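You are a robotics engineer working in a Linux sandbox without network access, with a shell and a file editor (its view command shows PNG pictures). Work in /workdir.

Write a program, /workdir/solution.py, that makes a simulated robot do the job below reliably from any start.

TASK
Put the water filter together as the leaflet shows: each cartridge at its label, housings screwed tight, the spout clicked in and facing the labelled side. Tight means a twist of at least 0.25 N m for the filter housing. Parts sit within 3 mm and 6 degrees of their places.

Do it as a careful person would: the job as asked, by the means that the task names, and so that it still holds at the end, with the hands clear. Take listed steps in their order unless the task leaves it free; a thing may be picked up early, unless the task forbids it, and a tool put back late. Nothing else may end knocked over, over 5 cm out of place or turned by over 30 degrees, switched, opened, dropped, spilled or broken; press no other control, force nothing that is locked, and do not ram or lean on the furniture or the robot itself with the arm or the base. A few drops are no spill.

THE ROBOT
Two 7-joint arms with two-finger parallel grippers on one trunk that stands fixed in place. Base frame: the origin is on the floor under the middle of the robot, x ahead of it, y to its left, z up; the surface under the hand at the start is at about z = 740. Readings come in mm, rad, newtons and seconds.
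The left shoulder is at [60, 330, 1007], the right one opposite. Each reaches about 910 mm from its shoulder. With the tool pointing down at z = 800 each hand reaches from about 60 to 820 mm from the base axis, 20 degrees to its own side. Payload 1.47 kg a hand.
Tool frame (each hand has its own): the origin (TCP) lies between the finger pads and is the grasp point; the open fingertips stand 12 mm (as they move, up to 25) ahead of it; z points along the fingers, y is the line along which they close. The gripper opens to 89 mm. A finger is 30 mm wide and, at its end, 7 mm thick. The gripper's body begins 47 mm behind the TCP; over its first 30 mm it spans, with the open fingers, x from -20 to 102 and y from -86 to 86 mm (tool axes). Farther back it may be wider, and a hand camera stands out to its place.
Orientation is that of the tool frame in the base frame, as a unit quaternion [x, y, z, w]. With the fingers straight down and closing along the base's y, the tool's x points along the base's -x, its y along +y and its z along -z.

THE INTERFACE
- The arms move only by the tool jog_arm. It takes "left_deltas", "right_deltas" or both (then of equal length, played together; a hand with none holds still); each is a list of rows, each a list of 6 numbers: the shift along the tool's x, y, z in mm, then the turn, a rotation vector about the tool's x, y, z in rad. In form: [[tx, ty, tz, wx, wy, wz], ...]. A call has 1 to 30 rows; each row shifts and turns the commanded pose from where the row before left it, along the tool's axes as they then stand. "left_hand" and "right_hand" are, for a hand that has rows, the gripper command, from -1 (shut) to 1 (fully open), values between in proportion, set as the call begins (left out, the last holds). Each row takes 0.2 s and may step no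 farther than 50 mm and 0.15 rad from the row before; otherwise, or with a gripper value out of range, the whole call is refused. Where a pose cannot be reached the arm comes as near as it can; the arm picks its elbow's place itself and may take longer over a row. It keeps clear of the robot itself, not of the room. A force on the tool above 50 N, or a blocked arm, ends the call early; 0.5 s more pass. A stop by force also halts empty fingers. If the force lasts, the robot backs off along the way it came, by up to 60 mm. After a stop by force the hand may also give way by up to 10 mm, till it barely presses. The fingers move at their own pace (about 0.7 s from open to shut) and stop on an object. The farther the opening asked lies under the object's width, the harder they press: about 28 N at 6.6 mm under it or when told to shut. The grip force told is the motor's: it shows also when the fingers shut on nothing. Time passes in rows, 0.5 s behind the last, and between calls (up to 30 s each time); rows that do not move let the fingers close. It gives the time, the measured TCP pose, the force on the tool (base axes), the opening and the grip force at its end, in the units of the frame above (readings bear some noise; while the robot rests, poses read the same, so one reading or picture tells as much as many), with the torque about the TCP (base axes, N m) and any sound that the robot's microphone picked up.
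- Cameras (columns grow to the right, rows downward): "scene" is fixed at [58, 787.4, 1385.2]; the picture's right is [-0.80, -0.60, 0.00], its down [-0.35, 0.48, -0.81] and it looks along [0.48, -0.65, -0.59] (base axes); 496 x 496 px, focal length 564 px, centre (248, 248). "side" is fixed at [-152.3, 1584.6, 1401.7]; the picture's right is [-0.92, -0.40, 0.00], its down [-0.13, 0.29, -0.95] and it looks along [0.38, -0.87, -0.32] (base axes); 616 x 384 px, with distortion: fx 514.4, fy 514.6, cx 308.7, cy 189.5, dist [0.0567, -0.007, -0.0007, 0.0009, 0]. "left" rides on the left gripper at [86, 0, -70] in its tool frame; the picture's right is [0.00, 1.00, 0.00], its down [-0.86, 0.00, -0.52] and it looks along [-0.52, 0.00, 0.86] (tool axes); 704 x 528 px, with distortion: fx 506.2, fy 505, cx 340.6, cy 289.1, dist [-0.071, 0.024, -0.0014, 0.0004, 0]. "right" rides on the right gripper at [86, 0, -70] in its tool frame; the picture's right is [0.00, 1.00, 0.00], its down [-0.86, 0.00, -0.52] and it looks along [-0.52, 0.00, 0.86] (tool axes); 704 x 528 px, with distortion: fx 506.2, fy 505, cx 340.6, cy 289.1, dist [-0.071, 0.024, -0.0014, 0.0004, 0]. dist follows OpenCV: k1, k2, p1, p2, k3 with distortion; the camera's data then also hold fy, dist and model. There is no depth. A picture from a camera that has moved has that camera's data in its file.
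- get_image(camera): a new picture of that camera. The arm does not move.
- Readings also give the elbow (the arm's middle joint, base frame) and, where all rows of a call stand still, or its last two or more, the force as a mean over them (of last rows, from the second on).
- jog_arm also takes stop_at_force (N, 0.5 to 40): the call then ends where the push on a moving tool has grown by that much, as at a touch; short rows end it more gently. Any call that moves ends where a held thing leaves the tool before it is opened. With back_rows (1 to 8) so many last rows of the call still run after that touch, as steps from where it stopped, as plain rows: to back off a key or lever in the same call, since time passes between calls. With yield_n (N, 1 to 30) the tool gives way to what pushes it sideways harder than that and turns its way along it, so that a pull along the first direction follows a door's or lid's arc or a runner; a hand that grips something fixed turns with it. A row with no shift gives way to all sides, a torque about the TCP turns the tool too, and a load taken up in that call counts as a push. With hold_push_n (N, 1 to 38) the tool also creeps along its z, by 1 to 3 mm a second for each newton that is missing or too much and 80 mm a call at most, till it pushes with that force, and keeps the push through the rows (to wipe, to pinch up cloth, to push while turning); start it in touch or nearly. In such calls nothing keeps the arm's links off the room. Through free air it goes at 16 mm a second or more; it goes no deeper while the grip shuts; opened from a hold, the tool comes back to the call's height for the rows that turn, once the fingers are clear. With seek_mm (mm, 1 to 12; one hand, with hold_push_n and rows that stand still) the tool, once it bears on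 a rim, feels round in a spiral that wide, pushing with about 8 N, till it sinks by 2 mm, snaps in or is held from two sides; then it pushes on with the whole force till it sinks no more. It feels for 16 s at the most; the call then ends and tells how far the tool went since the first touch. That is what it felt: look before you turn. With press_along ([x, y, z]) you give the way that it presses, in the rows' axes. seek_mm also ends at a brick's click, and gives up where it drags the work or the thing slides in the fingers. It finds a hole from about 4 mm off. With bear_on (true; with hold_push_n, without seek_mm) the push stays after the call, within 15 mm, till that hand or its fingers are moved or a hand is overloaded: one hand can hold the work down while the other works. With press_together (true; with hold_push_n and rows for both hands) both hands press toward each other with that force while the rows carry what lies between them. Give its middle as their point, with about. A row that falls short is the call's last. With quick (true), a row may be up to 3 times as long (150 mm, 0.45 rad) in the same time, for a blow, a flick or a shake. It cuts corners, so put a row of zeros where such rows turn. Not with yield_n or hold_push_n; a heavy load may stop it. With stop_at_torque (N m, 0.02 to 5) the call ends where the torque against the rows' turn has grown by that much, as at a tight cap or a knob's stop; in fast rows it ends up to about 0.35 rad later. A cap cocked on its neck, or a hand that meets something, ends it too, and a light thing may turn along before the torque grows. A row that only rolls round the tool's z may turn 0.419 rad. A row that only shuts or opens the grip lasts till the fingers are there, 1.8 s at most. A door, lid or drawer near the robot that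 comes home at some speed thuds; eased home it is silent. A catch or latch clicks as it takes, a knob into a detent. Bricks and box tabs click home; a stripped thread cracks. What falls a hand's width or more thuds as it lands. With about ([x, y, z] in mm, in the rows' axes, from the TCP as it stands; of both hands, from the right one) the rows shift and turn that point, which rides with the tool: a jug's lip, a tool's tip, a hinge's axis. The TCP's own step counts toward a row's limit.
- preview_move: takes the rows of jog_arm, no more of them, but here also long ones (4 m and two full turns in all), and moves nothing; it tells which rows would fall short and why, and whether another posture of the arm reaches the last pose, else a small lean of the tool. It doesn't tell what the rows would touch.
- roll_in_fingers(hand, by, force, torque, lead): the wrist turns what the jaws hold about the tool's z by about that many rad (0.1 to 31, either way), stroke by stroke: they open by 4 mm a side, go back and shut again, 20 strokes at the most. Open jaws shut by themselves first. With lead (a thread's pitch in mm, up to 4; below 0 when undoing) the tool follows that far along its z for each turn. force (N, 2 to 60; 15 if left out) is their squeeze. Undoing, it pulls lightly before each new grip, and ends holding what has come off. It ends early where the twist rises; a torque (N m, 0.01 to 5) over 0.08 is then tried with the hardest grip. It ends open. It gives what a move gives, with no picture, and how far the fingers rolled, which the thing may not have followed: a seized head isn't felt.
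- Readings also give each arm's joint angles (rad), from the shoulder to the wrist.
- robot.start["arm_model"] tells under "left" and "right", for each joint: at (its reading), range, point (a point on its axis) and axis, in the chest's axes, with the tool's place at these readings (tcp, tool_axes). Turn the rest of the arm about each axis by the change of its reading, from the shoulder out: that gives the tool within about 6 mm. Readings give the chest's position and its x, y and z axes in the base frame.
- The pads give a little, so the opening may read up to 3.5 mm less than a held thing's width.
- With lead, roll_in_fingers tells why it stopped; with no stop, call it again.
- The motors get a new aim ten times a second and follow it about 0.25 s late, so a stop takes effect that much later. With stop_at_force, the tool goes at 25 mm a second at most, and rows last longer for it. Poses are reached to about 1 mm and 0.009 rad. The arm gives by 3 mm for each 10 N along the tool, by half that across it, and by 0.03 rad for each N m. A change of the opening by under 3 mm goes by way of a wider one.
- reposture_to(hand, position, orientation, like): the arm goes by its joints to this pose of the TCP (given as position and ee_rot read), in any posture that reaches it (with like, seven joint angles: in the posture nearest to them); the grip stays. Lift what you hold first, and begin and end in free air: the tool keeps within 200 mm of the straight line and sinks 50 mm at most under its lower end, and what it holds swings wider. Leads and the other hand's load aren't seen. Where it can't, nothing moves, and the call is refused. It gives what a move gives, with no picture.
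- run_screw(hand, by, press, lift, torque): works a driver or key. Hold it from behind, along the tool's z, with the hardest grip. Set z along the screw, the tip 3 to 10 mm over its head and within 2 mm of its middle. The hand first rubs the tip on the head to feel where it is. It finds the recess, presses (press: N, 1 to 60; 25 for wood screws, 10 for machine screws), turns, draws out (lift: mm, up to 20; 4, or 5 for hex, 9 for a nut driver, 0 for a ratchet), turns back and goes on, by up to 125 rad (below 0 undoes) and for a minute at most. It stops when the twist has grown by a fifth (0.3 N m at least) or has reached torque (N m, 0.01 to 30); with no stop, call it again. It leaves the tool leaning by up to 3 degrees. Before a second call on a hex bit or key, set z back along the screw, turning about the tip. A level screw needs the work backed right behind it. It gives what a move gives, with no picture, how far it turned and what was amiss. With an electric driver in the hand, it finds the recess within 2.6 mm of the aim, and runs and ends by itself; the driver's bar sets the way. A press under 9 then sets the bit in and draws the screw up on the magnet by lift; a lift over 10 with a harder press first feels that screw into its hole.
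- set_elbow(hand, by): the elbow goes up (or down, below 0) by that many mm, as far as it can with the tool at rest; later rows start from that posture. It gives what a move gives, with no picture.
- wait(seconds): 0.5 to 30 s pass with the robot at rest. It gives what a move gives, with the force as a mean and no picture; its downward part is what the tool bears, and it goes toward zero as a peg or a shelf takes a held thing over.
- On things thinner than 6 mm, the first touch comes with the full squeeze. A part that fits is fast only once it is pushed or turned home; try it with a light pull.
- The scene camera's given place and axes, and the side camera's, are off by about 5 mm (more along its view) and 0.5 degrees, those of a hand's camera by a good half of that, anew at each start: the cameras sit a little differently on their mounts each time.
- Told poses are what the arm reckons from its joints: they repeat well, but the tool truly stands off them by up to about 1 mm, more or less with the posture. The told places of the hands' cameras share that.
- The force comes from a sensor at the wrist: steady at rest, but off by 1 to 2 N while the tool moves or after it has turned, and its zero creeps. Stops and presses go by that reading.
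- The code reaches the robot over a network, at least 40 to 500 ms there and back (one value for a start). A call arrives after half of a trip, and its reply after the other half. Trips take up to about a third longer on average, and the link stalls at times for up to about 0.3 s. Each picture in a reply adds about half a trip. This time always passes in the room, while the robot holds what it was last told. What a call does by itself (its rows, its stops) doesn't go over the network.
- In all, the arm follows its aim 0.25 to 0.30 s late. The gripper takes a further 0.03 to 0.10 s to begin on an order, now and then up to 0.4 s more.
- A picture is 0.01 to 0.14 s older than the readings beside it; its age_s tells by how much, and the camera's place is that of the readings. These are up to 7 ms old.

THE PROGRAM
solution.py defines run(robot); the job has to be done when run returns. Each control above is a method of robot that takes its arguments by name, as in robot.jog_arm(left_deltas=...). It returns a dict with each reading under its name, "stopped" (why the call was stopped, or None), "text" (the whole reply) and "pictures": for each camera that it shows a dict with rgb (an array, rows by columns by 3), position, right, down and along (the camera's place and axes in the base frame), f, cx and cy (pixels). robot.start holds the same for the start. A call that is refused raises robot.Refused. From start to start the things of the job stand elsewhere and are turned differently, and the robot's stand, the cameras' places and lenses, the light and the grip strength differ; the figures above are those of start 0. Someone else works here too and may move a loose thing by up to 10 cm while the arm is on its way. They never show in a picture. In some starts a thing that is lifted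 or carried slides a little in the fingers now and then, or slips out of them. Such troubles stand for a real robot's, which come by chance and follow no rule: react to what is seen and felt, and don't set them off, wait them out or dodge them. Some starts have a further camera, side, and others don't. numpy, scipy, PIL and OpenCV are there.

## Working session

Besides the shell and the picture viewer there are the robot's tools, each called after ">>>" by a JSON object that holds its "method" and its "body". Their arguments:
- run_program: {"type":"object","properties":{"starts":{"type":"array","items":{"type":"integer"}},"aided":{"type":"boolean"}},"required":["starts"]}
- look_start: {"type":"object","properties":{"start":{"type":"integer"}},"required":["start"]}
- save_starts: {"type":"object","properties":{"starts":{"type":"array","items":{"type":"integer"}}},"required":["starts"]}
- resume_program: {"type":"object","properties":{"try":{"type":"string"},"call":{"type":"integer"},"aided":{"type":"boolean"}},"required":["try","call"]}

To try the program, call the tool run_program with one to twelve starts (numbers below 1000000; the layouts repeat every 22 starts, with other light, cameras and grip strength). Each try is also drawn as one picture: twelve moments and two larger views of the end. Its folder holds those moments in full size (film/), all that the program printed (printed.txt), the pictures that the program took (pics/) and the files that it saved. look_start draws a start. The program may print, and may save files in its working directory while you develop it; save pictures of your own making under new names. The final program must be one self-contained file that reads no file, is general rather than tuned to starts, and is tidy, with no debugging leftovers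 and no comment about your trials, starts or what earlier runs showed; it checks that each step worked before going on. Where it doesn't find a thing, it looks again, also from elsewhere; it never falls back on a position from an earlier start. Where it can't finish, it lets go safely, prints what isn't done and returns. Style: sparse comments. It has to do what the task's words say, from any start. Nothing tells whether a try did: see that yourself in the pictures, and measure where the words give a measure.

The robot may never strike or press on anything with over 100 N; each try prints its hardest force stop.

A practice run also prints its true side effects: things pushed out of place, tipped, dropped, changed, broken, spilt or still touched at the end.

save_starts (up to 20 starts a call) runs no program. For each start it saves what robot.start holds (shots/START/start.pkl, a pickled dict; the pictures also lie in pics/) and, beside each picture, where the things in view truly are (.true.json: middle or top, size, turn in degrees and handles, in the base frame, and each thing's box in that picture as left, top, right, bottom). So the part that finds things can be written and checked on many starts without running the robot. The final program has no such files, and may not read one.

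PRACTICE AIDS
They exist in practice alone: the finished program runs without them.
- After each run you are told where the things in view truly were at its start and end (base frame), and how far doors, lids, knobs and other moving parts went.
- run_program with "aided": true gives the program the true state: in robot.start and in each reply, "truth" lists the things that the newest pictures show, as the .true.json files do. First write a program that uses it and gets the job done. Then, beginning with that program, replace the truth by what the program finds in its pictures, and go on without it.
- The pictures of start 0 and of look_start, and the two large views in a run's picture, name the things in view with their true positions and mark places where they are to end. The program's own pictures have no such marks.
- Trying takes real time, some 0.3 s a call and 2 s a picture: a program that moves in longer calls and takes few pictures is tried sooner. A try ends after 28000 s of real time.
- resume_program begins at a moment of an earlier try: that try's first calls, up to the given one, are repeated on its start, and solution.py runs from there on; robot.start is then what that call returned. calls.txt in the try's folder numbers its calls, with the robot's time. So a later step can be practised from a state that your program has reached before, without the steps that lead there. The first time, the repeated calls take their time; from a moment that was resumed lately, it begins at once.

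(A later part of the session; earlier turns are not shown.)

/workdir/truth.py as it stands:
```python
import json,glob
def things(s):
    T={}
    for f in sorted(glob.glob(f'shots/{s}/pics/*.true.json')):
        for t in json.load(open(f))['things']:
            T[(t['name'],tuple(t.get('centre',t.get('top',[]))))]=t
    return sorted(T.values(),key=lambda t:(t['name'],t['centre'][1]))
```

```bash
cd /workdir; cat src/h_job.py
```

```text
# ---------------------------------------------------------------- the job

VIEWPOINTS = (((400, 70, 10), (600, 40, 20), (620, 270, 90), (560, 400, 40), (400, 250, 90)),
              ((470, 0, 60), (560, 120, 170), (600, 420, 130), (420, 420, 30), (340, 150, 30)),
              ((360, 30, 20), (620, 170, 30), (560, 330, 180), (450, 380, 250), (450, 100, 200)))
PITCH, THREAD_DEPTH, TIGHT = 3, 9, 0.45
NUDGES = np.vstack([0 * X, 0 * X, 1.6 * ring(4), 3 * ring(6)])


@dataclass
class Step:
    kind: Kind
    x: float
    height: float = None  # of its part's foot, once that is seen in place
    left_there: bool = False

    def __str__(self):
        return self.kind.name + (f" at place {BOSSES.index(self.x) + 1}" if self.x in BOSSES else "")


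class Job:
    def __init__(self, robot):
        self.robot, self.scene = robot, Scene()
        self.arms = [Arm(robot, name, self.scene) for name in HANDS]
        self.planner = Planner(self.scene, self.arms)
        self.viewpoints = cycle(VIEWPOINTS)
        self.steps = [Step(kind, x) for kinds in ([SEALS] * 3, (SEDIMENT, CARBON, MINERAL), [BUNGS] * 3, [HOUSINGS] * 3)
                      for kind, x in zip(kinds, BOSSES)] + [Step(SPOUTS, SOCKET)]
        self.todo = list(self.steps)
        self.labels = self.carrying = None

    def seat(self, step):
        return self.scene.base.pose @ shift((step.x, 0, step.kind.seat)) @ turn(-np.pi / 2 * Z)

    def record(self, step, height):
        """Notes at what height the part of this step is on the base, if it is there."""
        step.height, shape, spout = height, BASE, self.steps[-1]
        for placed in self.steps:
            if placed.height is not None and placed is not spout:
                shape = shape.joined(placed.kind.shape, placed.x, placed.height)
        self.scene.base.shape = shape
        self.scene.spout = None if spout.height is None else Thing(SPOUT, self.seat(spout), SPOUTS)

    # ---- getting about

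    def make_way(self, arm):
        for other in self.arms:
            parking = self.planner.parking(other)
            if other is not arm and norm(other.pose - parking) > 10:
                other.cruise(*self.planner.route(other, other.aim, parking, OPEN))

    def travel(self, arm, goal, opening):
        """Brings the hand over goal; an empty one opens on the way."""
        self.make_way(arm)
        start, load = (shift(LIFT * Z) @ arm.aim, self.carrying.load) if self.carrying else (arm.aim, ())
        route = self.planner.route(arm, start, goal, opening, load)
        arm.move(route[0], step=15)
        self.check_grip()
        arm.cruise(*route[1:], opening=None if self.carrying else opening, then=[goal])
        self.check_grip()

    def descend(self, arm, goal):
        arm.move(at_height(goal, max(arm.aim[2, 3], goal[2, 3])), step=15)
        if arm.feel(goal) and arm.feel(goal):
            raise Setback(f"something is in the way of the {arm.name} hand")

    def rise(self, arm):
        arm.move(*[arm.within_reach(at_height(arm.aim, z)) for z in np.linspace(arm.aim[2, 3], HIGH, 9)[1:]], step=20)

    # ---- looking

    def look_for_base(self):
        left = self.arms[0]
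        views = [arm.look() for arm in self.arms]
        left.unwind()
        for x, y, yaw in (400, 200, 15), (480, 260, 25), (360, 330, 30), (440, 140, 10):
            if self.scene.find_base(views):
                return self.arms[1].unwind()
            left.cruise(tool_pose((x, y, HIGH), yaw * DEG, -5 * DEG))
            views = [left.look()]
        raise Setback("the filter base is not to be seen")

    def look_around(self):
        views, viewpoints = [], next(self.viewpoints)
        for arm, other in self.arms, self.arms[::-1]:
            other.cruise(self.planner.parking(other))
            fresh = []
            for x, aside, yaw in viewpoints:
                at = np.array([x, max(self.scene.board.foot[1] + aside * arm.side, self.scene.wall + 220), HIGH])
                poses = [arm.within_reach(tool_pose(at, (yaw + more) * DEG * arm.side, -12 * DEG))
                         for more in range(0, 120, 10)]
                arm.cruise(next(pose for pose in poses if abs(arm.posture(pose).roll) < 2.55), opening=OPEN)
                fresh.append(arm.look())
            views += arm.calibrate(fresh)
        return views

    def survey(self):
        """Finds the base and the parts that are still needed, from further places while some are missing."""
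        scene, views = self.scene, []
        if scene.base is None:
            self.look_for_base()
        for _ in range(2):
            views += self.look_around()
            scene.loose = []
            if not scene.refit(scene.base, views, scene.base.plays(5, 1)) and not scene.find_base(views):
                continue
            missing = 0
            for kind in BUNGS, HOUSINGS, MINERAL, CARBON, SEALS, SEDIMENT, SPOUTS:
                count = sum(step.kind is kind and step.height is None for step in self.todo)
                found = scene.find(kind, views, count)
                scene.loose += found
                missing += count - len(found)
            self.labels = self.labels or scene.read_labels(views)
            if self.labels and not missing:
                break
        if not self.labels:
            raise Setback("the labels are not to be seen")
        for step, kind in zip(self.steps[3:6], self.labels):
            step.kind = kind

    def view_of(self, point, bearing):
        arm, pose = self.planner.viewpoint(point, bearing)
        self.travel(arm, pose, OPEN)
        return arm.look()

    def in_place(self, step, arm=None, highest=3.5):
        """Tells by sight whether the part of this step is in place; a seal that hangs askew is loose again."""
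        scene, kind = self.scene, step.kind
        depth = THREAD_DEPTH * (kind is HOUSINGS)
        for bearing in ([None] if arm else []) + [np.pi, 0]:
            self.record(step, kind.seat)
            view = arm.look() if bearing is None else self.view_of(apply(self.seat(step), kind.middle * Z), bearing)
            self.record(step, None)
            self.sight_base(step, view, Thing(kind.shape, self.seat(step)))
            seat = self.seat(step)
            part = Thing(kind.shape, shift(-depth / 2 * Z) @ seat, kind)
            seen = scene.refit(part, [view], [freedom((1, 1, 2 + depth / 3))], proof=0.85 if kind is SEALS else None)
            *aside, above = part.foot - seat[:3, 3]
            if seen and norm(aside) < 3.5 and -4 - depth < above < highest:
                self.record(step, kind.seat - depth * (above < -depth / 2))
                return True
            for way in ring(8) if kind is SEALS else ():
                part.pose = seat @ shift(10 * Z) @ turn(16 * DEG * way)
                if scene.refit(part, [view], [freedom((2, 2, 2), (6, 6, 0))], proof=0.85) and not part.spins:
                    scene.loose.append(part)
                    return False
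        return False

    def sight_base(self, step, view, part):
        base = self.scene.base
        if self.scene.refit(base, [view], base.plays(2.5, 0.7), self.seat(step)[:3, 3], [part]) is False:
            raise Setback("the base is no longer where it was seen")

    def sight_part(self, part, view):
        """Updates where a loose part and its neighbours are, and tells whether the part is in sight."""
        scene = self.scene
        seen = scene.refit(part, [view], part.plays(3, 1))
        near = [thing for thing in scene.loose if 0 < norm(thing.middle - part.middle) < NEAR
                and view.exposure(thing, scene.others(thing)) > 0.7]
        gone = [thing for thing in near if not scene.refit(replace(thing), [view], thing.plays(4, 1), proof=0.3)]
        if seen is False or gone:
            raise Setback(f"a {(gone + [part])[0].kind.name} is no longer where it was seen")
        return seen

    def sight_load(self, view):
        """Updates how the carried part sits in the fingers."""
        plan = self.carrying
        part = replace(plan.part, pose=view.tool @ plan.held)
        level = turn((heading(view.tool[:3, 1]) - np.pi / 2) * Z)
        plays = [freedom((0.4 + 0.6 * wider, 0.5, 1.5 * wider), np.multiply(part.kind.sway, np.sqrt(wider)), level)
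                 for wider in (1, 4, 12)]
        if self.scene.refit(part, [view], plays):
            plan.held = inv(view.tool) @ part.pose
        return part

    def tell_ends(self, part):
        """Makes sure which end of a lying bung or housing is its top."""
        views = [self.view_of(part.middle, part.yaw + bearing * DEG) for bearing in (90, 180, 270)]
        self.scene.refit(part, views, part.plays(3, 1))
        shape, others = BUNG if part.kind is BUNGS else HOUSING_CLOSE_UP, self.scene.others(part)
        part.pose = max(part, part.flipped(), key=lambda way: sum(
            fit(shape, way.pose, [view], way.play(3, 1), way.middle, others)[1] for view in views)).pose
        part.ends_told = True
        if not self.scene.refit(part, views, part.plays(3, 1)):
            raise Setback(f"a {part.kind.name} is no longer where it was seen")

    # ---- handling

    def check_grip(self):
        plan = self.carrying
        if plan and abs(plan.arm.opening - plan.hold.width) > 2.8:
            if plan.arm.opening < plan.hold.width:
                self.carrying = None
            raise Setback(f"the {plan.part.kind.name} is not properly in the fingers")

    def pick(self, plan):
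        arm, part, opening = plan.arm, plan.part, plan.hold.opening
        part.pose = plan.take @ plan.held
        hover = shift((part.skin[:, 2].max() + 15 - apply(plan.take, jaw_points(opening))[:, 2].min()) * Z)
        self.travel(arm, plan.take, opening)
        self.sight_part(part, arm.look())
        self.descend(arm, hover @ part.pose @ inv(plan.held))
        if not self.sight_part(part, arm.look()):
            raise Setback(f"the {part.kind.name} is hidden")
        take = part.pose @ inv(plan.held)
        arm.settle(hover @ take)
        arm.feel(take, 4, 4)
        if norm((arm.pose - take)[:3, 3]) > 4:
            raise Setback(f"the fingers met something by the {part.kind.name}")
        arm.grip(plan.hold.asked)
        self.carrying = replace(plan, held=inv(arm.pose) @ part.pose)
        self.carrying.held[1, 3] = plan.held[1, 3]
        self.scene.loose.remove(part)
        self.check_grip()

    def aligned(self, goal):
        """The tool pose, turned as little as may be, that has the carried part at goal."""
        arm, held = self.carrying.arm, self.carrying.held
        if self.carrying.part.kind is SPOUTS:
            return goal @ inv(held)
        now = arm.aim @ held
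        return shift(goal[:3, 3] - now[:3, 3]) @ turn(np.cross(now[:3, 2], goal[:3, 2]), now[:3, 3]) @ arm.aim

    def release(self):
        plan, self.carrying = self.carrying, None
        arm, part = plan.arm, plan.part
        part.pose = arm.pose @ plan.held
        arm.grip(plan.hold.opening - 4)
        clear = part.skin[:, 2].max() + 25 - apply(arm.aim, jaw_points(plan.hold.opening))[:, 2].min()
        arm.move(arm.within_reach(shift(clear * Z) @ arm.aim), step=12)

    def set_down(self, goal):
        plan = self.carrying
        self.travel(plan.arm, goal @ inv(plan.held), plan.hold.opening)
        self.sight_load(plan.arm.look())
        self.descend(plan.arm, shift(25 * Z) @ self.aligned(goal))
        self.sight_load(plan.arm.look())
        plan.arm.move(at_height(self.aligned(goal), plan.arm.aim[2, 3]))
        plan.arm.feel(shift(-12 * Z) @ self.aligned(goal), 4, 2)
        self.release()
        self.scene.loose.append(plan.part)

    def relocate(self, plan):
        part, rest = plan.part, plan.part.next_rest()
        goal = shift(-part.kind.slack * Z) @ plan.give @ plan.held
        self.pick(plan)
        self.set_down(goal)
        part.pose = at_height(shift(part.foot) @ turn(part.yaw * Z) @ turn(rotvec_of(rest)), goal[2, 3])
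        if not self.scene.refit(part, [plan.arm.look()], part.plays(3, 1)):
            self.sight_part(part, self.view_of(part.middle, 0))

    def insert(self, step):
        plan, kind = self.carrying, step.kind
        arm = plan.arm

        def sight():
            view = arm.look()
            self.sight_base(step, view, self.sight_load(view))

        def gap():
            return (arm.pose @ plan.held - self.seat(step))[2, 3]

        self.travel(arm, plan.give, plan.hold.opening)
        sight()
        self.descend(arm, shift(kind.entry * Z) @ self.aligned(self.seat(step)))
        for nudge in NUDGES:
            sight()
            goal = shift(nudge) @ self.aligned(self.seat(step))
            arm.settle(at_height(goal, arm.aim[2, 3]), plan.held[:3, 3])
            if kind is SEALS:
                return arm.wriggle(gap() - kind.slack, self.seat(step)[:3, 3])
            arm.feel(at_height(arm.aim, goal[2, 3] - 10), 6, 2.5)
            self.check_grip()
            if abs(gap()) > kind.slack:
                sight()
            if gap() < kind.slack:
                return
            arm.move(shift(12 * Z) @ arm.aim, step=6)
        raise Setback(f"the {step} does not go in")

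    def bring(self, step):
        """Puts a part in, first standing it up, handing it over or clearing the way as needed."""
        for _ in range(8):
            seat = self.seat(step)
            parts = [part for part in self.scene.loose if part.kind is step.kind]
            parts = [part for part in parts if norm(part.foot - seat[:3, 3]) < 30] or parts
            plan = parts and (self.planner.advance(parts, seat) or self.planner.clearing(parts, seat))
            if not plan:
                break
            if plan.part.kind in (BUNGS, HOUSINGS) and not (plan.part.upright or plan.part.ends_told):
                self.tell_ends(plan.part)
            elif plan.aside:
                self.relocate(plan)
            else:
                self.pick(plan)
                self.insert(step)
                return plan.arm
        raise Setback(f"no {step.kind.name} is in " + ("reach" if parts else "sight"))

    def tighten(self, step):
        cap = apply(self.seat(step), 144 * Z)
        options = [(cost + norm(arm.aim[:3, 3] - cap) / 200, pose, arm) for arm in self.arms
                   for cost, pose in self.planner.rated(arm, spun(tool_pose(cap, 0), cap), 74)]
        if not options:
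            raise Setback(f"no hand gets over the {step}")
        _, pose, arm = min(options, key=lambda option: option[0])
        self.travel(arm, pose, 74)
        self.sight_base(step, arm.look(), Thing(SEAL, self.seat(step)))
        self.descend(arm, shift(apply(self.seat(step), 144 * Z) - cap) @ pose)
        tight = arm.screw(31, TIGHT, PITCH) or arm.screw(15, TIGHT, PITCH)
        arm.grip(74)
        arm.move(shift(55 * Z) @ arm.aim, step=15)
        arm.unwind()
        if not tight:
            raise Setback(f"the {step} does not get tight")
        return arm

    def click(self):
        """Pushes the spout home, and tries it with a light pull."""
        arm = self.carrying.arm
        for force in 10, 18, 28:
            arm.feel(shift(-15 * Z) @ arm.aim, force, 1.5)
            pushed = arm.aim
            fast = arm.feel(shift(12 * Z) @ pushed, 6, 1)
            self.check_grip()
            arm.feel(pushed, 4, 1.5)
            if fast:
                return
        raise Setback("the spout does not click in")

    def perform(self, step):
        kind = step.kind
        if step.height is None and not (step.left_there and self.in_place(step)):
            arm = self.bring(step)
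            if kind is SPOUTS:
                self.click()
            self.release()
            step.left_there = True
            if not self.in_place(step, arm):
                raise Setback(f"the {step} is not seen in place")
        if kind is HOUSINGS and not self.in_place(step, self.tighten(step), -THREAD_DEPTH / 2):
            raise Setback(f"the {step} is not screwed down")

    def free_hands(self):
        """Puts a carried part back where it was taken from, and lifts both hands."""
        if self.carrying:
            try:
                self.set_down(self.carrying.part.pose)
            except (Setback, self.robot.Refused):
                if self.carrying:
                    self.carrying.arm.feel(at_height(self.carrying.arm.aim, TABLE))
                    self.release()
        for arm in self.arms:
            arm.grip(min(OPEN, arm.opening + 12))
            self.rise(arm)

    def work(self):
        failures, surveyed = 0, False
        while self.todo and failures < 7:
            try:
                if not surveyed:
                    if failures:
                        self.free_hands()
                    self.survey()
                    surveyed = True
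                self.perform(self.todo[0])
                self.todo.pop(0)
                failures = 0
            except (Setback, self.robot.Refused) as trouble:
                print(f"{self.todo[0]}: {trouble}")
                failures, surveyed = failures + 1, False


def run(robot):
    job = Job(robot)
    job.work()
    try:
        job.free_hands()
    except (Setback, robot.Refused) as trouble:
        print(trouble)
    print("Not done: " + ", ".join(map(str, job.todo)) if job.todo else "The filter is assembled.")
```

```bash
cd /workdir; cat src/c_vision.py src/f_scene.py
```

```text
# ---------------------------------------------------------------- vision

OPEN = 88.8


def fingertip(opening):
    """How far the fingertips stand ahead of the TCP; they swing on 55 mm links."""
    return np.sqrt(55**2 - (35.5 - (OPEN - opening) / 2) ** 2) - 30


@cache
def finger_points(opening):
    """Points on the finger at +y, in the tool frame."""
    sections = ((0, 8), (6, 9), (14, 10), (22, 13), (32, 15), (44, 24), (60, 40))
    return np.vstack([lattice(np.linspace(-15.5, 15.5, 5), (opening / 2, opening / 2 + thick),
                              [fingertip(opening) - back]) for back, thick in sections])


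class Fingers:
    """The outline of the open fingers in the hand's own camera."""

    LINES = (((-10, 44.4, 11), (11, 44.4, 11)), ((-14.8, 44.4, 4), (-15.9, 44.4, -10)),
             ((16, 50.8, 9), (16, 50.8, -4)), ((16, 51.7, -9), (16, 51.8, -20)),
             ((14.2, 47.2, 11.2), (14.2, 50, 11.2)))

    def outline(self, eye, spacing):
        lines = [np.multiply(line, (1, side, 1)) for line in self.LINES for side in (1, -1)]
        return (np.vstack([np.linspace(a, b, 8) for a, b in lines]),
                np.repeat([unit(b - a) for a, b in lines], 8, axis=0))


def camera_pose(picture):
    axes = np.c_[picture["right"], picture["down"], picture["along"]]
    return shift(picture["position"]) @ turn(rotvec_of(axes))


class View:
    """A picture of a hand camera, with the poses of the camera and its tool."""

    def __init__(self, picture, pose, tool, opening=None, white=None):
        self.picture, self.pose, self.tool, self.eye = picture, pose, tool, pose[:3, 3]
        self.focal = np.array([picture["f"], picture.get("fy", picture["f"])])
        self.centre = np.array([picture["cx"], picture["cy"]])
        self.lens = picture.get("dist", np.zeros(5))
        self.rgb = picture["rgb"].astype(np.float32)
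        if white is not None:
            self.white = white
        self.open = np.zeros(self.rgb.shape[:2], np.uint8)
        self.open[5:-5, 5:-5] = 1
        for side in () if opening is None else (1, -1):
            finger = self.project(apply(tool, finger_points(opening) * (1, side, 1)))
            hull = cv2.convexHull(finger.astype(np.int32))
            cv2.fillConvexPoly(self.open, hull, 0)
            cv2.polylines(self.open, [hull], True, 0, 9)

    def project(self, points):
        local = (points - self.eye) @ self.pose[:3, :3]
        x, y = np.moveaxis((local[..., :2] / local[..., 2:].clip(1)).clip(-1.5, 1.5), -1, 0)
        k1, k2, p1, p2, k3 = self.lens
        r2 = x * x + y * y
        radial = 1 + r2 * (k1 + r2 * (k2 + r2 * k3)) + 2 * p1 * y + 2 * p2 * x
        return np.stack([x * radial + p2 * r2, y * radial + p1 * r2], -1) * self.focal + self.centre

    def index(self, pixels):
        rows, columns = self.open.shape
        pixels = np.rint(pixels).astype(int)
        return pixels[..., 1].clip(0, rows - 1), pixels[..., 0].clip(0, columns - 1)

    def unhidden(self, points, things):
        shown = np.ones(len(points), bool)
        for thing in things:
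            back = inv(thing.pose)
            shown &= ~thing.shape.hides(apply(back, points), apply(back, self.eye), 1)
        return shown

    def trace(self, shape, pose, spacing, others=()):
        """The shape's visible edge points, with their pixels and their normals in the picture."""
        points, tangents = shape.outline(apply(inv(pose), self.eye), spacing)
        points, tangents = apply(pose, points), tangents @ pose[:3, :3].T
        shown = self.unhidden(points, others)
        points, tangents = points[shown], tangents[shown]
        pixels = self.project(points)
        return points, pixels, unit(self.project(points + 0.1 * tangents) - pixels)[:, ::-1] * (1, -1)

    def exposure(self, thing, others):
        """The share of a thing's outline that is in sight."""
        pixels = self.trace(thing.shape, thing.pose, 4, others)[1]
        return self.open[self.index(pixels)].sum() / len(self.trace(thing.shape, thing.pose, 4)[1])

    def cover(self, things):
        """A mask of the pixels that these things take up."""
        mask = np.zeros_like(self.open)
        for thing in things:
            for piece in thing.shape.pieces:
                cv2.fillConvexPoly(mask, cv2.convexHull(self.project(apply(thing.pose, piece)).astype(np.int32)), 1)
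        return cv2.dilate(mask, np.ones((5, 5)))

    @cached_property
    def tones(self):
        red, green, blue = cv2.split(np.log(cv2.GaussianBlur(self.rgb, (0, 0), 1.3) + 4))
        return np.dstack([red - green, blue - green, green])

    @cached_property
    def brightest(self):
        tones = self.tones[::4, ::4][self.rgb[::4, ::4].max(2) < 250]
        return np.median(tones[tones[:, 2] >= np.percentile(tones[:, 2], 85)], 0)

    @cached_property
    def white(self):
        return self.brightest[:2]

    @cached_property
    def colour(self):
        """Logs of red/green, of blue/green and of brightness, each against white."""
        return self.tones - np.float32([*self.white, self.brightest[2]])

    @cached_property
    def slopes(self):
        """Colour gradients at a fine and at a coarse scale."""
        image = np.log(self.rgb + 25)
        return [[cv2.Sobel(cv2.GaussianBlur(image, (0, 0), blur), -1, *d, scale=1 / 8) for d in ((1, 0), (0, 1))]
                for blur in (0.9, 3.5)]

    @cached_property
    def grain(self):
        return max(float(np.median(norm(self.slopes[0][0], axis=2))), 0.003)

    @cached_property
    def edge_maps(self):
        """For eight directions, how surely a sharp edge lies near each pixel."""
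        (gx, gy), (wide_x, wide_y) = self.slopes
        maps = []
        for c, s, _ in ring(16)[:8].astype(np.float32):
            edge = (norm(c * gx + s * gy, axis=2) - 1.5 * norm(c * gy - s * gx, axis=2)
                    - 0.7 * norm(c * wide_x + s * wide_y, axis=2))
            edge = cv2.blur(edge.clip(0), (3, 3))
            edge = edge**2 / (edge**2 + (1.5 * self.grain) ** 2)
            maps.append(cv2.blur(cv2.dilate(edge, np.ones((3, 3))), (5, 5)))
        return np.array(maps)

    @cached_property
    def busy(self):
        """A mask of the pixels that have an edge nearby."""
        return self.open * cv2.dilate(self.open * (self.edge_maps.max(0) > 0.4), np.ones((81, 81)))

    def edge_profiles(self, pixels, normals, offsets):
        """The strength of edges that cross each normal, at the given offsets along it."""
        at = (pixels[:, None] + normals[:, None] * offsets[:, None]).astype(np.float32)
        sideways = (normals[:, None, ::-1] * (1.5, -1.5)).astype(np.float32)
        gx, gy = (sum(cv2.remap(g, at + k * sideways, None, cv2.INTER_CUBIC) for k in (-1, 0, 1)) / 3
                  for g in self.slopes[0])
        c, s = normals.T[:, :, None, None]
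        strength = norm(c * gx + s * gy, axis=2) - 1.5 * norm(c * gy - s * gx, axis=2)
        return strength.clip(0) / self.grain * self.open[self.index(at)]


def freedom(shifts, turns=(0, 0, 0), frame=np.eye(4)):
    """Twists that span the given play (mm, degrees) along and about the axes of frame."""
    twists = np.diag(np.r_[shifts, np.multiply(turns, DEG)]) @ np.kron(np.eye(2), frame[:3, :3].T)
    return twists[twists.any(1)]


def fit(shape, pose, views, play, pivot, others=(), focus=None):
    """Moves pose within play until the outline lies on edges; also gives the share of it that does."""
    rng = np.random.default_rng(0)
    start, state, share = pose, np.zeros(len(play)), 0.0
    for scope in (1, 0.25, 0, 0):
        traces = []
        for view in views:
            points, pixels, normals = view.trace(shape, pose, 2, others)
            shown = view.open[view.index(pixels)] > 0
            moves = play[:, None, :3] + np.cross(play[:, None, 3:], points - pivot - state @ play[:, :3])
            gains = 100 * ((view.project(points + 0.01 * moves) - pixels) * normals).sum(2).T
            if shown.any():
                traces.append((view, points[shown], pixels[shown], normals[shown], gains[shown]))
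        if sum(len(t[1]) for t in traces) < 20:
            return pose, 0.0
        points, gains = np.vstack([t[1] for t in traces]), np.vstack([t[4] for t in traces])
        span = int(min(70, 4 + 1.5 * scope * norm(gains, axis=1).max()))
        offsets = np.arange(-span, span + 0.25, 0.5)
        strength = np.vstack([t[0].edge_profiles(t[2], t[3], offsets) for t in traces])
        peaks = np.where(strength >= maximum_filter1d(strength, 7), strength, 0)
        peaks = (peaks - 1.5).clip(0) / (peaks + 3)
        peaks[:, [0, -1]] = 0
        rows = np.arange(len(points))
        weight = np.ones(len(points)) if focus is None else np.where(norm((points - focus)[:, :2], axis=1) < 35, 1, 0.2)

        steps, reach = np.zeros((1, len(play))), 0.6 * scope * np.median(norm(gains, axis=1))
        while reach > 0.6:
            blur = max(1.5, 0.3 * reach)
            near = gaussian_filter1d(maximum_filter1d(peaks, int(blur) | 1), blur)
            spread = np.linalg.cholesky(inv(gains.T @ gains * len(play) / len(gains) / reach**2 + np.eye(len(play))))
            tries = np.vstack([steps, rng.choice(steps, 1500) + rng.normal(size=(1500, len(play))) @ spread.T * 1.5])
            at = np.rint(2 * (tries @ gains.T + span)).astype(int).clip(0, len(offsets) - 1)
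            steps = tries[np.argsort(near[rows, at] @ weight / (1 + 0.02 * ((state + tries) ** 2).sum(1)))[-12:]]
            reach *= 0.6
        step = steps[-1]

        at = np.argmax(peaks * np.exp(-((offsets - (gains @ step)[:, None]) / 2) ** 2), 1).clip(1, len(offsets) - 2)
        before, top, after = (strength[rows, at + k] for k in (-1, 0, 1))
        seen = offsets[at] + (0.25 * (after - before) / (2 * top - before - after).clip(1e-6)).clip(-0.25, 0.25)
        for _ in range(5):
            trust = 0.3 * weight * peaks[rows, at] / (1 + ((seen - gains @ step) / 1.5) ** 2) ** 2
            step = np.linalg.solve((gains.T * trust) @ gains + 4 * np.eye(len(play)), gains.T @ (trust * seen) - 4 * state)
        share = np.average((abs(seen - gains @ step) < 1.5) & (peaks[rows, at] > 0.15), weights=weight)
        state = state + step
        twist = state @ play
        pose = shift(twist[:3]) @ turn(twist[3:], pivot) @ start
    return pose, share


def scan(kind, rests, views, low, high, floor, known):
    """Scored poses, best first, at which a part of this kind may rest between two corners of the table."""
    pitch, tile = 4, 15
    xs, ys = (np.arange(low[i], high[i], pitch) for i in (0, 1))
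    places = lattice(xs, ys, [0])
    places[:, 2] = floor(places)
    places = places.reshape(len(xs), len(ys), 3)
    tints = [kind.tint(*cv2.split(view.colour)) * (view.busy > view.cover(known)) * 1.0 for view in views]

    @cache
    def tinted_at(height):
        spots = [view.index(view.project(places + height * Z)) for view in views]
        return (sum(tint[at] for tint, at in zip(tints, spots))
                / (0.2 + sum(view.open[at] for view, at in zip(views, spots))))

    found = []
    for rest in rests:
        tinted = np.mean([np.roll(tinted_at(round(z)), (-round(x / pitch), -round(y / pitch)), (0, 1))
                          for x, y, z in apply(rest, kind.core)], 0)
        for i, j in product(range(0, len(xs), tile), range(0, len(ys), tile)):
            window = np.s_[i:i + tile, j:j + tile]
            likely = tinted[window] > 0.3
            if not likely.any():
                continue
            here = places[window][likely]
            pose, moves = shift(here.mean(0)) @ rest, here - here.mean(0)
            edged, shown = 0, 0.3
            for view in views:
                if view.open[view.index(view.project(apply(pose, kind.core)))].any():
                    points, _, normals = view.trace(kind.shape, pose, 8)
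                    way = np.rint(heading(normals.T) * 8 / np.pi).astype(int) % 8
                    at = view.index(view.project(points + moves[:, None]))
                    edged = edged + (view.edge_maps[(way, *at)] * view.open[at]).mean(1)
                    shown = shown + view.open[at].mean(1)
            score = edged / shown * np.sqrt(tinted[window][likely])
            found.append((score.max(), shift(here[score.argmax()]) @ rest))
    return sorted(found, key=lambda f: -f[0])


# ---------------------------------------------------------------- the scene

TABLE, TABLE_HALF_WIDTH = 740, 595


class Scene:
    """What lies where, as last seen."""

    def __init__(self):
        self.base = self.board = self.spout = None
        self.loose = []

    @property
    def wall(self):
        """The y of the wall at the table's right end."""
        return self.board.foot[1] - TABLE_HALF_WIDTH if self.board else -np.inf

    def floor(self, points):
        if self.board is None:
            return np.full(len(points), TABLE + BOARD.slab[2])
        on_board = (abs(apply(inv(self.board.pose), points)[:, :2]) < BOARD.slab[:2]).all(1)
        return TABLE + BOARD.slab[2] * on_board

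    def backdrop(self, points):
        """The height of the leaflet, which leans back behind the board, or else of the floor."""
        if self.board is None:
            return self.floor(points)
        along, behind, _ = apply(inv(self.board.pose), points).T
        return self.floor(points) + (abs(along) < 225) * (1.4 * (behind - 158)).clip(0, 280)

    def ceiling(self, points, margin, part=None):
        """The height of what stands under each point, save part; loose things are taken as wider by margin."""
        height = self.backdrop(points)
        for thing in self.others(part):
            skin = thing.skin
            near = cdist(points[:, :2], skin[:, :2]) < (30 if thing is self.base else margin)
            height = np.maximum(height, (near * skin[:, 2]).max(1)) if near.any() else height
        return height

    def crowding(self, arm, pose, opening, part=None):
        """0 for a hand in free air, more the closer it comes to things, and infinite if it might touch them."""
        wrist, elbow = arm.posture(pose)[:2]
        joints = np.linspace(wrist, elbow, 5)[:3, None] + 60 * np.vstack([ring(8), -Z])
        body = np.vstack([apply(pose, body_points(opening)), *joints])
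        hand = np.vstack([body, apply(pose, jaw_points(opening))])
        gaps = [10 * (hand[:, 2] - self.backdrop(hand)).min(), hand[:, 1].min() - self.wall - 15,
                self.base.distance(body).min() - 4, 3 * self.base.distance(hand).min() - 4]
        gaps += [4 * thing.distance(body).min() if thing is part else thing.distance(hand).min() - 5
                 for thing in self.loose if norm((thing.middle - pose[:3, 3])[:2]) < 330]
        return np.exp(np.divide(gaps, -10)).sum() * 3 if min(gaps) > 0 else np.inf

    def free_spots(self, part):
        """Level places with room around them, the best for this part first."""
        spots = apply(self.board.pose, lattice(np.arange(-400, 401, 40), np.arange(-310, 30, 40), [0]))
        spots[:, 2] = self.floor(spots)
        level = np.all([self.floor(spots + 42 * way) == spots[:, 2] for way in ring(8)], 0)
        room = np.min([thing.distance(spots + 15 * Z) for thing in self.loose + [self.base] if thing is not part], 0)
        merit = room.clip(0, 120) - 0.15 * norm(spots - part.middle, axis=1)
        return [spots[i] for i in np.argsort(-merit) if level[i] and room[i] > 55]

    def others(self, thing):
        return [other for other in self.loose + [self.base, self.spout] if other and other is not thing]

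    def find(self, kind, views, count):
        """Up to count things of this kind that are not known yet."""
        if kind is BASES:
            area = (380, -350), (760, 450)
        else:
            area = (215, self.wall + 15), self.board.foot + (155, TABLE_HALF_WIDTH - 10, 0)
        known = self.others(self.base if kind is BASES else None)
        rated, found, sure = [], [], []
        for way in kind.rests[:2]:
            tried = []
            rests = [way] if Thing(kind.shape, way, kind).spins else [turn(yaw * DEG * Z) @ way for yaw in kind.yaws]
            for score, pose in scan(kind, rests, views, *area, self.floor, known + sure) if len(sure) < count else ():
                part = Thing(kind.shape, pose, kind)
                if len(tried) > count + 5 or score < 0.12:
                    break
                if all(norm(part.middle - middle) > 22 for middle in tried):
                    tried.append(part.middle)
                    part.pose, share = fit(kind.shape, pose, views, part.play(5, 1), part.middle, known)
                    on_top = (part.skin[:, 2] - self.backdrop(part.skin)).min() > -12
                    if share > kind.proof and on_top and part.tinted(views, known):
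                        rated.append((score * share, share, part))
            found, sure = [], []
            for _, share, part in sorted(rated, key=lambda entry: -entry[0]):
                if len(found) < count and not any(map(part.overlaps, known + found)):
                    found.append(part)
                    sure += [part] * bool(share > 0.6)
        return found

    def find_base(self, views):
        for base in self.find(BASES, views, 1):
            self.base = self.base or base
            self.base.pose = base.pose
            if self.board is None:
                guess = at_height(base.pose @ shift(20 * Y), TABLE)
                self.board = Thing(BOARD, fit(BOARD, guess, views, freedom((10, 10, 0), (0, 0, 1)), base.foot)[0])
            return True
        return False

    def read_labels(self, views):
        """The cartridge that belongs on each boss: its label has its colour."""
        colours = []
        for x in BOSSES:
            label = apply(self.base.pose, lattice(np.arange(x - 28, x + 29, 4), [-48], np.arange(8, 25, 2)))
            facing = [view for view in views if apply(inv(self.base.pose), view.eye)[1] < -150]
            spots = [view.index(view.project(label)) for view in facing]
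            seen = [view.colour[at][(view.open > view.cover(self.loose))[at]] for view, at in zip(facing, spots)]
            if sum(map(len, seen)) < 40:
                return None
            colours.append(np.median(np.vstack(seen), 0))
        red, blue, light = np.transpose(colours)
        orange = np.argmax(red - blue)
        black = min((i for i in range(3) if i != orange), key=lambda i: light[i])
        return [MINERAL if i == orange else CARBON if i == black else SEDIMENT for i in range(3)]

    def refit(self, thing, views, plays, focus=None, also=(), proof=None):
        """Updates where a thing is, within the narrowest play that fits about as well as any.

        Tells whether it was seen, or gives None if it is out of sight.
        """
        others = self.others(thing) + list(also)
        if max(view.exposure(thing, others) for view in views) < (0.2 if focus is None else 0.1):
            return None
        fits = [fit(thing.shape, thing.pose, views, play, thing.middle if focus is None else focus, others, focus)
                for play in plays]
        pose, share = fits[np.argmax([share - 0.06 * i for i, (_, share) in enumerate(fits)])]
        seen = bool(share > (proof or thing.kind.proof) and replace(thing, pose=pose).tinted(views, others))
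        if seen:
            thing.pose = pose
        return seen
```

```bash
cd /workdir; cat z_debug.py dry.py lg ed.py rec.py dev.py; ls runs
```

```text
# ---------------------------------------------------------------- DEBUG WRAPPER
import pickle as _pk, time as _tm, sys as _sys, traceback as _tb
np.set_printoptions(precision=1, suppress=True, linewidth=220)
_S = dict(n=0, t=0.0, truth=None, recs=[], log=None, depth=0, wall=999)


def _L(*a):
    print(f"[{_S['n']} {_S['t']:.0f}s]" + ' ' * _S['depth'], *a, file=_S['log'], flush=True)


def _ang(T):
    yaw = heading(T[:3, 1]) - np.pi / 2
    L = inv(turn(yaw * Z)) @ T
    return f'{T[:3, 3]} {round(yaw / DEG) % 360}/{round(np.arctan2(L[0, 2], -L[2, 2]) / DEG)}'


class _Robot:
    def __init__(s, r):
        s.r, s.start, s.Refused = r, r.start, r.Refused

    def __getattr__(s, name):
        def call(**k):
            _S['n'] += 1
            try:
                out = getattr(s.r, name)(**k)
            except s.Refused as e:
                _L('REFUSED', name, e)
                raise
            _S['t'] = out.get('t', _S['t'])
            if name == 'get_image':
                p = out['pictures'][k['camera']]
                p['n'], p['cam'], p['truth'] = _S['n'], k['camera'], out.get('truth')
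            elif name == 'preview_move':
                if 'short' in out['text']: _L('preview', out['text'][:200])
            else:
                h = k.get('hand') or ('left' if 'left_deltas' in k else 'right')
                heard = [l for l in out['text'].split('\n') if 'heard' in l]
                room = out['right_elbow'][1] - _S['job'].scene.wall
                _S['wall'] = min(_S['wall'], room)
                if out['stopped'] or heard or name != 'jog_arm' or h + '_hand' in k and len(k[h + '_deltas']) == 1 or room < 62:
                    _L('.', name, h[0], out[h + '_position'], 'op', out[h + '_opening'], 'F', out[h + '_contact_force'], 'M', np.array(out[h + '_moment']) * 100,
                       (out['stopped'] or '')[:60], *heard, f'room {room:.0f}' if room < 75 else '',
                       [l for l in out['text'].split('\n') if 'rolled' in l] if name == 'roll_in_fingers' else '')
            return out
        return call


def _trace(cls, name, show=lambda *a, **k: ''):
    f = getattr(cls, name)

    def g(self, *a, **k):
        _L(name, show(self, *a, **k))
        _S['depth'] += 1
        t0 = _tm.process_time()
        try:
            return f(self, *a, **k)
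        except Setback as e:
            if not getattr(e, 'told', 0):
                e.told = 1
                _L('SETBACK', e, [f'{x.name}:{x.lineno}' for x in _tb.extract_tb(e.__traceback__) if x.name != 'g'])
            raise
        finally:
            _S['depth'] -= 1
            if _tm.process_time() - t0 > 20: _L('cpu', name, round(_tm.process_time() - t0))
    setattr(cls, name, g)


def _err(thing, pose, truth):
    kind = thing.kind
    if not truth or kind is None: return ''
    c = apply(pose, {SPOUTS: (36, 0, 100.5), BUNGS: (0, 0, 15), HOUSINGS: (0, 0, 72)}.get(kind, (0, 0, kind.middle)))
    T = [t for t in (truth['things'] if isinstance(truth, dict) else truth) if kind.name.split()[0] in t['name'] and (kind is not HOUSINGS or 'seal' not in t['name'])]
    if not T: return 'no truth'
    t = min(T, key=lambda t: norm(c - t['centre']))
    return f"err {c - t['centre']} tilt {t.get('tilt', 0)}" + (f" yaw {t['yaw']}" if kind in (SPOUTS, BASES) or t.get('tilt', 0) > 10 else '')


_fit, _refit = fit, Scene.refit


def fit(*a, **k):
    _S.setdefault('fits', []).append(_fit(*a, **k))
    if _sys._getframe(1).f_code.co_name == '<genexpr>': _L('end share', round(_S['fits'][-1][1], 2))
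    return _S['fits'][-1]


def _vrec(v):
    return dict(pic={k: x for k, x in v.picture.items() if k != 'rgb'}, pose=v.pose, tool=v.tool, opening=v.opening, white=v.white)


def _srec(s):
    return (s.drums, s.sleeves, s.rims, s.tubes, s.slab)


_vinit = View.__init__


def _view(self, picture, pose, tool, opening=None, white=None):
    _vinit(self, picture, pose, tool, opening, white)
    self.opening = opening


View.__init__ = _view


def refit(self, thing, views, play, focus=None, also=(), **k):
    _S['fits'], before = [], thing.pose
    seen = _refit(self, thing, views, play, focus, also, **k)
    who = [f.name for f in _tb.extract_stack(limit=5)[:-1] if f.name not in ('g', 'track')][-1]
    if k.get('proof') == 0.3: who = 'near'
    if not _S['fits']:
        _L(f"fit#{len(_S['recs'])}", who, thing.kind.name[:4], 'out of sight')
        pose, share = before, 0
    else:
        pose, share = _S['fits'][np.argmax([s - 0.06 * i for i, (_, s) in enumerate(_S['fits'])])]
        at = apply(inv(before), focus) if focus is not None else np.zeros(3)
        _L(f"fit#{len(_S['recs'])}", who, thing.kind.name[:4], 'ok' if seen else 'NO', '/'.join(f'{100 * s:.0f}' for _, s in _S['fits']), 'mv', apply(pose, at) - apply(before, at),
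           f'tilt {np.degrees(np.arccos(min(1, pose[2, 2]))):.1f}', f'yaw {Thing(None, pose).yaw / DEG:.1f}' if not Thing(None, pose, thing.kind).spins else '',
           _err(thing, pose, views[-1].picture['truth']))
    _S['recs'].append(dict(kind=thing.kind.name, shape=_srec(thing.shape), before=before, after=pose, share=share, play=play[0], plays=play, focus=focus, who=who, seen=seen,
                           others=[(_srec(o.shape), o.pose) for o in self.others(thing) + list(also)], views=[_vrec(v) for v in views]))
    return seen


Scene.refit = refit
_find = Scene.find


def find(self, kind, views, count):
    t0 = _tm.process_time()
    found = _find(self, kind, views, count)
    truth = [t for v in views for t in (v.picture['truth'] or [])]
    if count:
        _L('find', kind.name, f'{len(found)}/{count}', f'{_tm.process_time() - t0:.0f}s', *[f"{t.middle}{'' if t.upright else '~'} {_err(t, t.pose, truth)};" for t in found])
    if kind is BUNGS: _S['recs'].append(dict(survey=[_vrec(v) for v in views], base=self.base.pose, shape=_srec(self.base.shape), board=self.board.pose))
    return found


Scene.find = find
for _n in 'survey', 'free_hands', 'release', 'set_down', 'look_for_base':
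    _trace(Job, _n)
for _n in 'perform', 'insert', 'tighten', 'in_place':
    _trace(Job, _n, lambda s, step, *a, **k: step)
_trace(Job, 'tell_ends', lambda s, p: p.kind.name)
_trace(Planner, 'clearing', lambda *a, **k: '')
_trace(Job, 'pick', lambda s, p: f'{p.part.kind.name} {p.arm.name} cost {p.cost:.1f} take {_ang(p.take)} give {_ang(p.give) if p.give is not None else None}')
_jinit = Job.__init__


def _job(self, robot):
    _S['job'] = self
    _jinit(self, robot)


Job.__init__ = _job
_run = run


def run(robot):
    _S['log'] = open('log.txt', 'w')
    try:
        _run(_Robot(robot))
    finally:
        _pk.dump(_S['recs'], open('recs.pkl', 'wb'))
        print('t', round(_S['t']), 'cpu', round(_tm.process_time()), 'calls', _S['n'], 'wall', round(_S['wall']))
"""planner dry run: kinematic robot, perfect vision"""
import dev,sys
from dev import *
from truth import things
def truth_things(T):
    out=[]
    for t in T:
        c=np.array(t['centre'],float); n=t['name']
        kind={'housing seal':SEALS,'sediment cartridge':SEDIMENT,'carbon cartridge':CARBON,'mineral cartridge':MINERAL,'cartridge bung':BUNGS,'filter housing':HOUSINGS,'filter spout':SPOUTS}.get(n)
        if not kind: continue
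        if kind is SPOUTS: pose=shift((c[0],c[1],751.5))@turn((t['yaw']-90)*DEG*Z)@shift(-36*X)
        else:
            tilt=t.get('tilt',0); tilt=tilt if tilt>10 else 0
            pose=shift(c)@turn((t['yaw']+(90 if kind is not BUNGS else 0))*DEG*Z)@turn(tilt*DEG*Y)@shift(-{SEALS:2,BUNGS:15,HOUSINGS:72}.get(kind,52.5)*Z)
            if not tilt: pose[:3,:3]=np.eye(3)
            else: pose[2,3]+=0.7
        out.append(Thing(kind.shape,pose,kind))
    return out
class Fake:
    class Refused(Exception): pass
    def __init__(s,n):
        s.start=pickle.load(open(f'shots/{n}/start.pkl','rb')); s.r=dict(s.start); s.wallmin=999; s.rep=0; s.t=0
    def put(s,h,q):
        a=s.arms[h]; T,_,e=a.chain(q)
        s.r=dict(s.r); s.r[h+'_joint angles']=q; s.r[h+'_position']=T[:3,3]; s.r[h+'_ee_rot']=Rotation.from_matrix(T[:3,:3]).as_quat(); s.r['stopped']=None
        rg=np.array(s.start['arm_model'][h]['range'])
        if ((q<rg[:,0])|(q>rg[:,1])).any(): s.notes.add(f'LIMIT{h[0]}{np.argmax((q<rg[:,0])|(q>rg[:,1]))+1}')
        s.wallmin=min(s.wallmin,e[1]-a.scene.wall)
    def jog_arm(s,**k):
        h='left' if 'left_deltas' in k else 'right'; a=s.arms[h]; q=np.array(s.r[h+'_joint angles']); g=a.aim
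        for row in k[h+'_deltas']:
            assert norm(row[:3])<=50 and (norm(row[3:])<=0.15 or norm(row[:5])==0),row
            g=g@shift(row[:3])@turn(row[3:]); q=a.follow(a.follow(q,g),g); s.put(h,q); s.t+=0.2
            if norm((a.chain(q)[0]-g)[:3,3])>5: s.notes.add('SHORT')
        s.t+=0.7
        if h+'_hand' in k: s.r[h+'_opening']=(k[h+'_hand']+1)*OPEN/2
        return s.r
    def reposture_to(s,hand,like,**k): s.put(hand,np.array(like)); s.rep+=1; return s.r
    def preview_move(s,**k): return dict(text='ok')
    def roll_in_fingers(s,**k): return dict(s.r,stopped='torque asked for')
def ang(T):
    yaw=heading(T[:3,1])-np.pi/2; L=inv(turn(yaw*Z))@T
    return f'{round(yaw/DEG)%360}/{round(np.arctan2(L[0,2],-L[2,2])/DEG)}'
if __name__=='__main__':
  for n in map(int,sys.argv[1:]):
    r=Fake(n%22); job=Job(r); r.arms={a.name:a for a in job.arms}; r.notes=set(); sc=job.scene
    T=[t for k in (n%22,n%22+22) if k<40 for t in things(k)]; T=list({(t['name'],tuple(np.round(np.array(t['centre'])/8))):t for t in T}.values())
    by=[t for t in T if t['name']=='filter base'][0]['centre'][1]
    sc.base=Thing(BASE,shift((593,by,748))@turn(-np.pi/2*Z),BASES); sc.board=Thing(BOARD,shift((613,by,740))@turn(-np.pi/2*Z))
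    sc.loose=[]
    for t in truth_things(T):
        if all(norm(t.middle-o.middle)>10 for o in sc.loose): sc.loose.append(t)
    rng=np.random.default_rng(n)
    for t in sc.loose if n>=22 else ():
        if t.kind not in (SEALS,SPOUTS) and rng.random()<0.5:
            was=t.pose; t.pose=shift(np.r_[rng.uniform(-70,70,2),0])@was; t.pose=shift((sc.floor(t.middle[None])-sc.floor(was[None,:3,3]))*Z)@t.pose
            if min(o.distance(t.skin).min() for o in sc.others(t))<20 or t.middle[0]>740 or (t.middle[0]>660 and abs(t.middle[1]-by)<170): t.pose=was
    Arm.look=lambda s:None; Arm.calibrate=lambda s,v:v; sc.refit=job.sight_part=lambda *a,**k:True
    job.sight_load=lambda v:None; job.in_place=lambda step,*a:job.record(step,step.kind.seat) or True; job.check_grip=lambda:None
    def tell(part):
        for b in (90,180,270): job.view_of(part.middle,part.yaw+b*DEG)
        part.ends_told=True
    job.tell_ends=tell; job.click=lambda:None
    op=job.pick; out=[]
    def pick(plan):
        out.append(f"{plan.part.kind.name[:3]}{'' if plan.part.upright else '~'}:{plan.arm.name[0]}{plan.cost:.0f}"+(f"({ang(plan.take)}>{ang(plan.give)})" if plan.cost>5 or not plan.part.upright else '')); op(plan)
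    job.pick=pick
    t0=time.time(); nl=len(sc.loose)
    try:
        [a.unwind() for a in job.arms]; job.look_around()
        for step in job.steps:
            job.perform(step)
            if r.notes: out.append('!'+','.join(r.notes)); r.notes=set()
        job.free_hands()
    except Setback as e: out.append('FAIL '+str(e))
    print(n,by,nl,*out,'| wall',round(r.wallmin),'rep',r.rep,'cpu',round(time.time()-t0),flush=True)
#!/bin/bash
# lg run from to : compact log between call numbers
awk -v a=${2:-0} -v b=${3:-99999} '{n=substr($1,2)+0; if(n>=a&&n<=b)print}' /workdir/runs/$1/log.txt | sed -E 's/stopped in row ([0-9]+) \([a-z]+ hand\): the force.*changed/STOP\1/; s/ +/ /g; s/\[ /[/g; s/ \]/]/g; s/jog_arm //; s/, /,/g; s/ tilt 0(\.0)?( |$)/ /g; s/sight_//; s/\. /  /g; s/ +/ /g; s/^\[([0-9]+) ([0-9]+s)\]/\1/' | cut -c1-${4:-170}
def sub(f,a,b):
    f='/workdir/src/'+f if '/' not in f else f
    s=open(f).read(); assert s.count(a)==1,(f,a,s.count(a)); open(f,'w').write(s.replace(a,b))
def cut(f,start,end,new):
    f='/workdir/src/'+f if '/' not in f else f
    s=open(f).read(); assert s.count(start)==1,(f,start,s.count(start)); i=s.index(start); j=s.index(end,i+1) if end else len(s); open(f,'w').write(s[:i]+new+s[j:])
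import dev,cv2,montage
from dev import *
KINDS={k.name:k for k in (SEALS,SEDIMENT,CARBON,MINERAL,BUNGS,HOUSINGS,SPOUTS,BASES)}
def recs(d): return pickle.load(open(f'runs/{d}/recs.pkl','rb'))
def picfile(d,n):
    import glob
    calls=[int(l.split()[0]) for l in open(f'runs/{d}/calls.txt') if 'get_image' in l]
    files=sorted((f for f in glob.glob(f'runs/{d}/pics/*.png') if '/000_' not in f),key=lambda f:int(f.split('/')[-1].split('_')[0]))
    return files[calls.index(n)]
def mkview(d,r):
    p=dict(r['pic']); p['rgb']=cv2.imread(picfile(d,p['n']))[...,::-1]
    return View(p,r['pose'],r['tool'],r['opening'],r['white'])
def load(d,i,R=None):
    r=dict((R or recs(d))[i]); r['views']=[mkview(d,v) for v in r['views']]; r['shape']=Shape(*r['shape'])
    if d.startswith('011') and r['kind']=='base': s=r['shape']; r['shape']=Shape(BASE.drums,(),BASE.rims,s.tubes,BASE.slab)
    r['others']=[Thing(Shape(*s),p) for s,p in r['others']]; r['thing']=Thing(r['shape'],r['before'],KINDS[r['kind']]); return r
def refit(r,play=None,pose=None):
    t=r['thing']; return dev.fit(t.shape,t.pose if pose is None else pose,r['views'],r['play'] if play is None else play,t.middle if r['focus'] is None else r['focus'],r['others'],r['focus'])
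def crop(v,I,r,size=260):
    c=v.project(r['focus'] if r['focus'] is not None else apply(r['after'],r['thing'].kind.middle*Z)).astype(int)
    x,y=np.clip(c[0]-size//2,0,704-size),np.clip(c[1]-size//2,0,528-size); return I[y:y+size,x:x+size]
def show(items,cols=3,scale=0.7,size=None,over=True):
    ims=[]
    for d,i in items:
        r=load(d,i); v=r['views'][-1]; I=draw(v,[(r['shape'],r['after'])] if over else [])
        ims.append(crop(v,I,r,size) if size else I)
    montage.montage(ims,'tmp/m.png',cols,scale,[str(i) for _,i in items])
if __name__=='__main__':
    import sys; show([(sys.argv[1],int(i)) for i in sys.argv[2:]])
def zoom(d,i,size=250,k=3,at=None,R=None,shape=None,pose=None,gain=1.0):
    r=load(d,i,R); v=r['views'][0]; pose=r['after'] if pose is None else pose
    c=v.project(apply(pose,at) if at is not None else r['focus']+20*Z if r['focus'] is not None else apply(pose,r['thing'].kind.middle*Z)).astype(int)
    x,y=np.clip(c[0]-size//2,0,704-size),np.clip(c[1]-size//2,0,528-size)
    I=(v.rgb[y:y+size,x:x+size,::-1]*gain).clip(0,255).astype(np.uint8)
    I=cv2.resize(I,None,fx=k,fy=k,interpolation=cv2.INTER_CUBIC)
    for p in v.trace(shape or r['shape'],pose,2,r['others'])[1]:
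        if v.open[v.index(p)]: q=(p-(x,y)+0.5)*k-0.5; cv2.circle(I,(int(q[0]*16),int(q[1]*16)),16,(0,0,255),-1,cv2.LINE_AA,4)
    cv2.putText(I,str(i),(5,20),0,0.7,(0,255,255),2)
    return I
import glob as _g
for _f in sorted(_g.glob('/workdir/src/[a-y]_*.py')): exec(compile(open(_f).read(),_f,'exec'))
import pickle, time
np.set_printoptions(precision=2, suppress=True, linewidth=200)
def draw(view, items, img=None):
    I = view.rgb[..., ::-1].astype(np.uint8).copy() if img is None else img
    for shape, pose, *c in items:
        for p in view.trace(shape, pose, 3)[1]:
            cv2.circle(I, (int(p[0] * 16), int(p[1] * 16)), 12, c[0] if c else (0, 0, 255), -1, cv2.LINE_AA, 4)
    return I
003_start0
004_start14
005_start2
006_start2
007_start1
007_start13
007_start19
007_start20
007_start21
007_start6
008_start7
009_start1
009_start20
009_start21
010_start13
010_start19
010_start21
011_start20
011_start7
012_start20
012_start5
012_start7
013_start20
013_start3
013_start5
```

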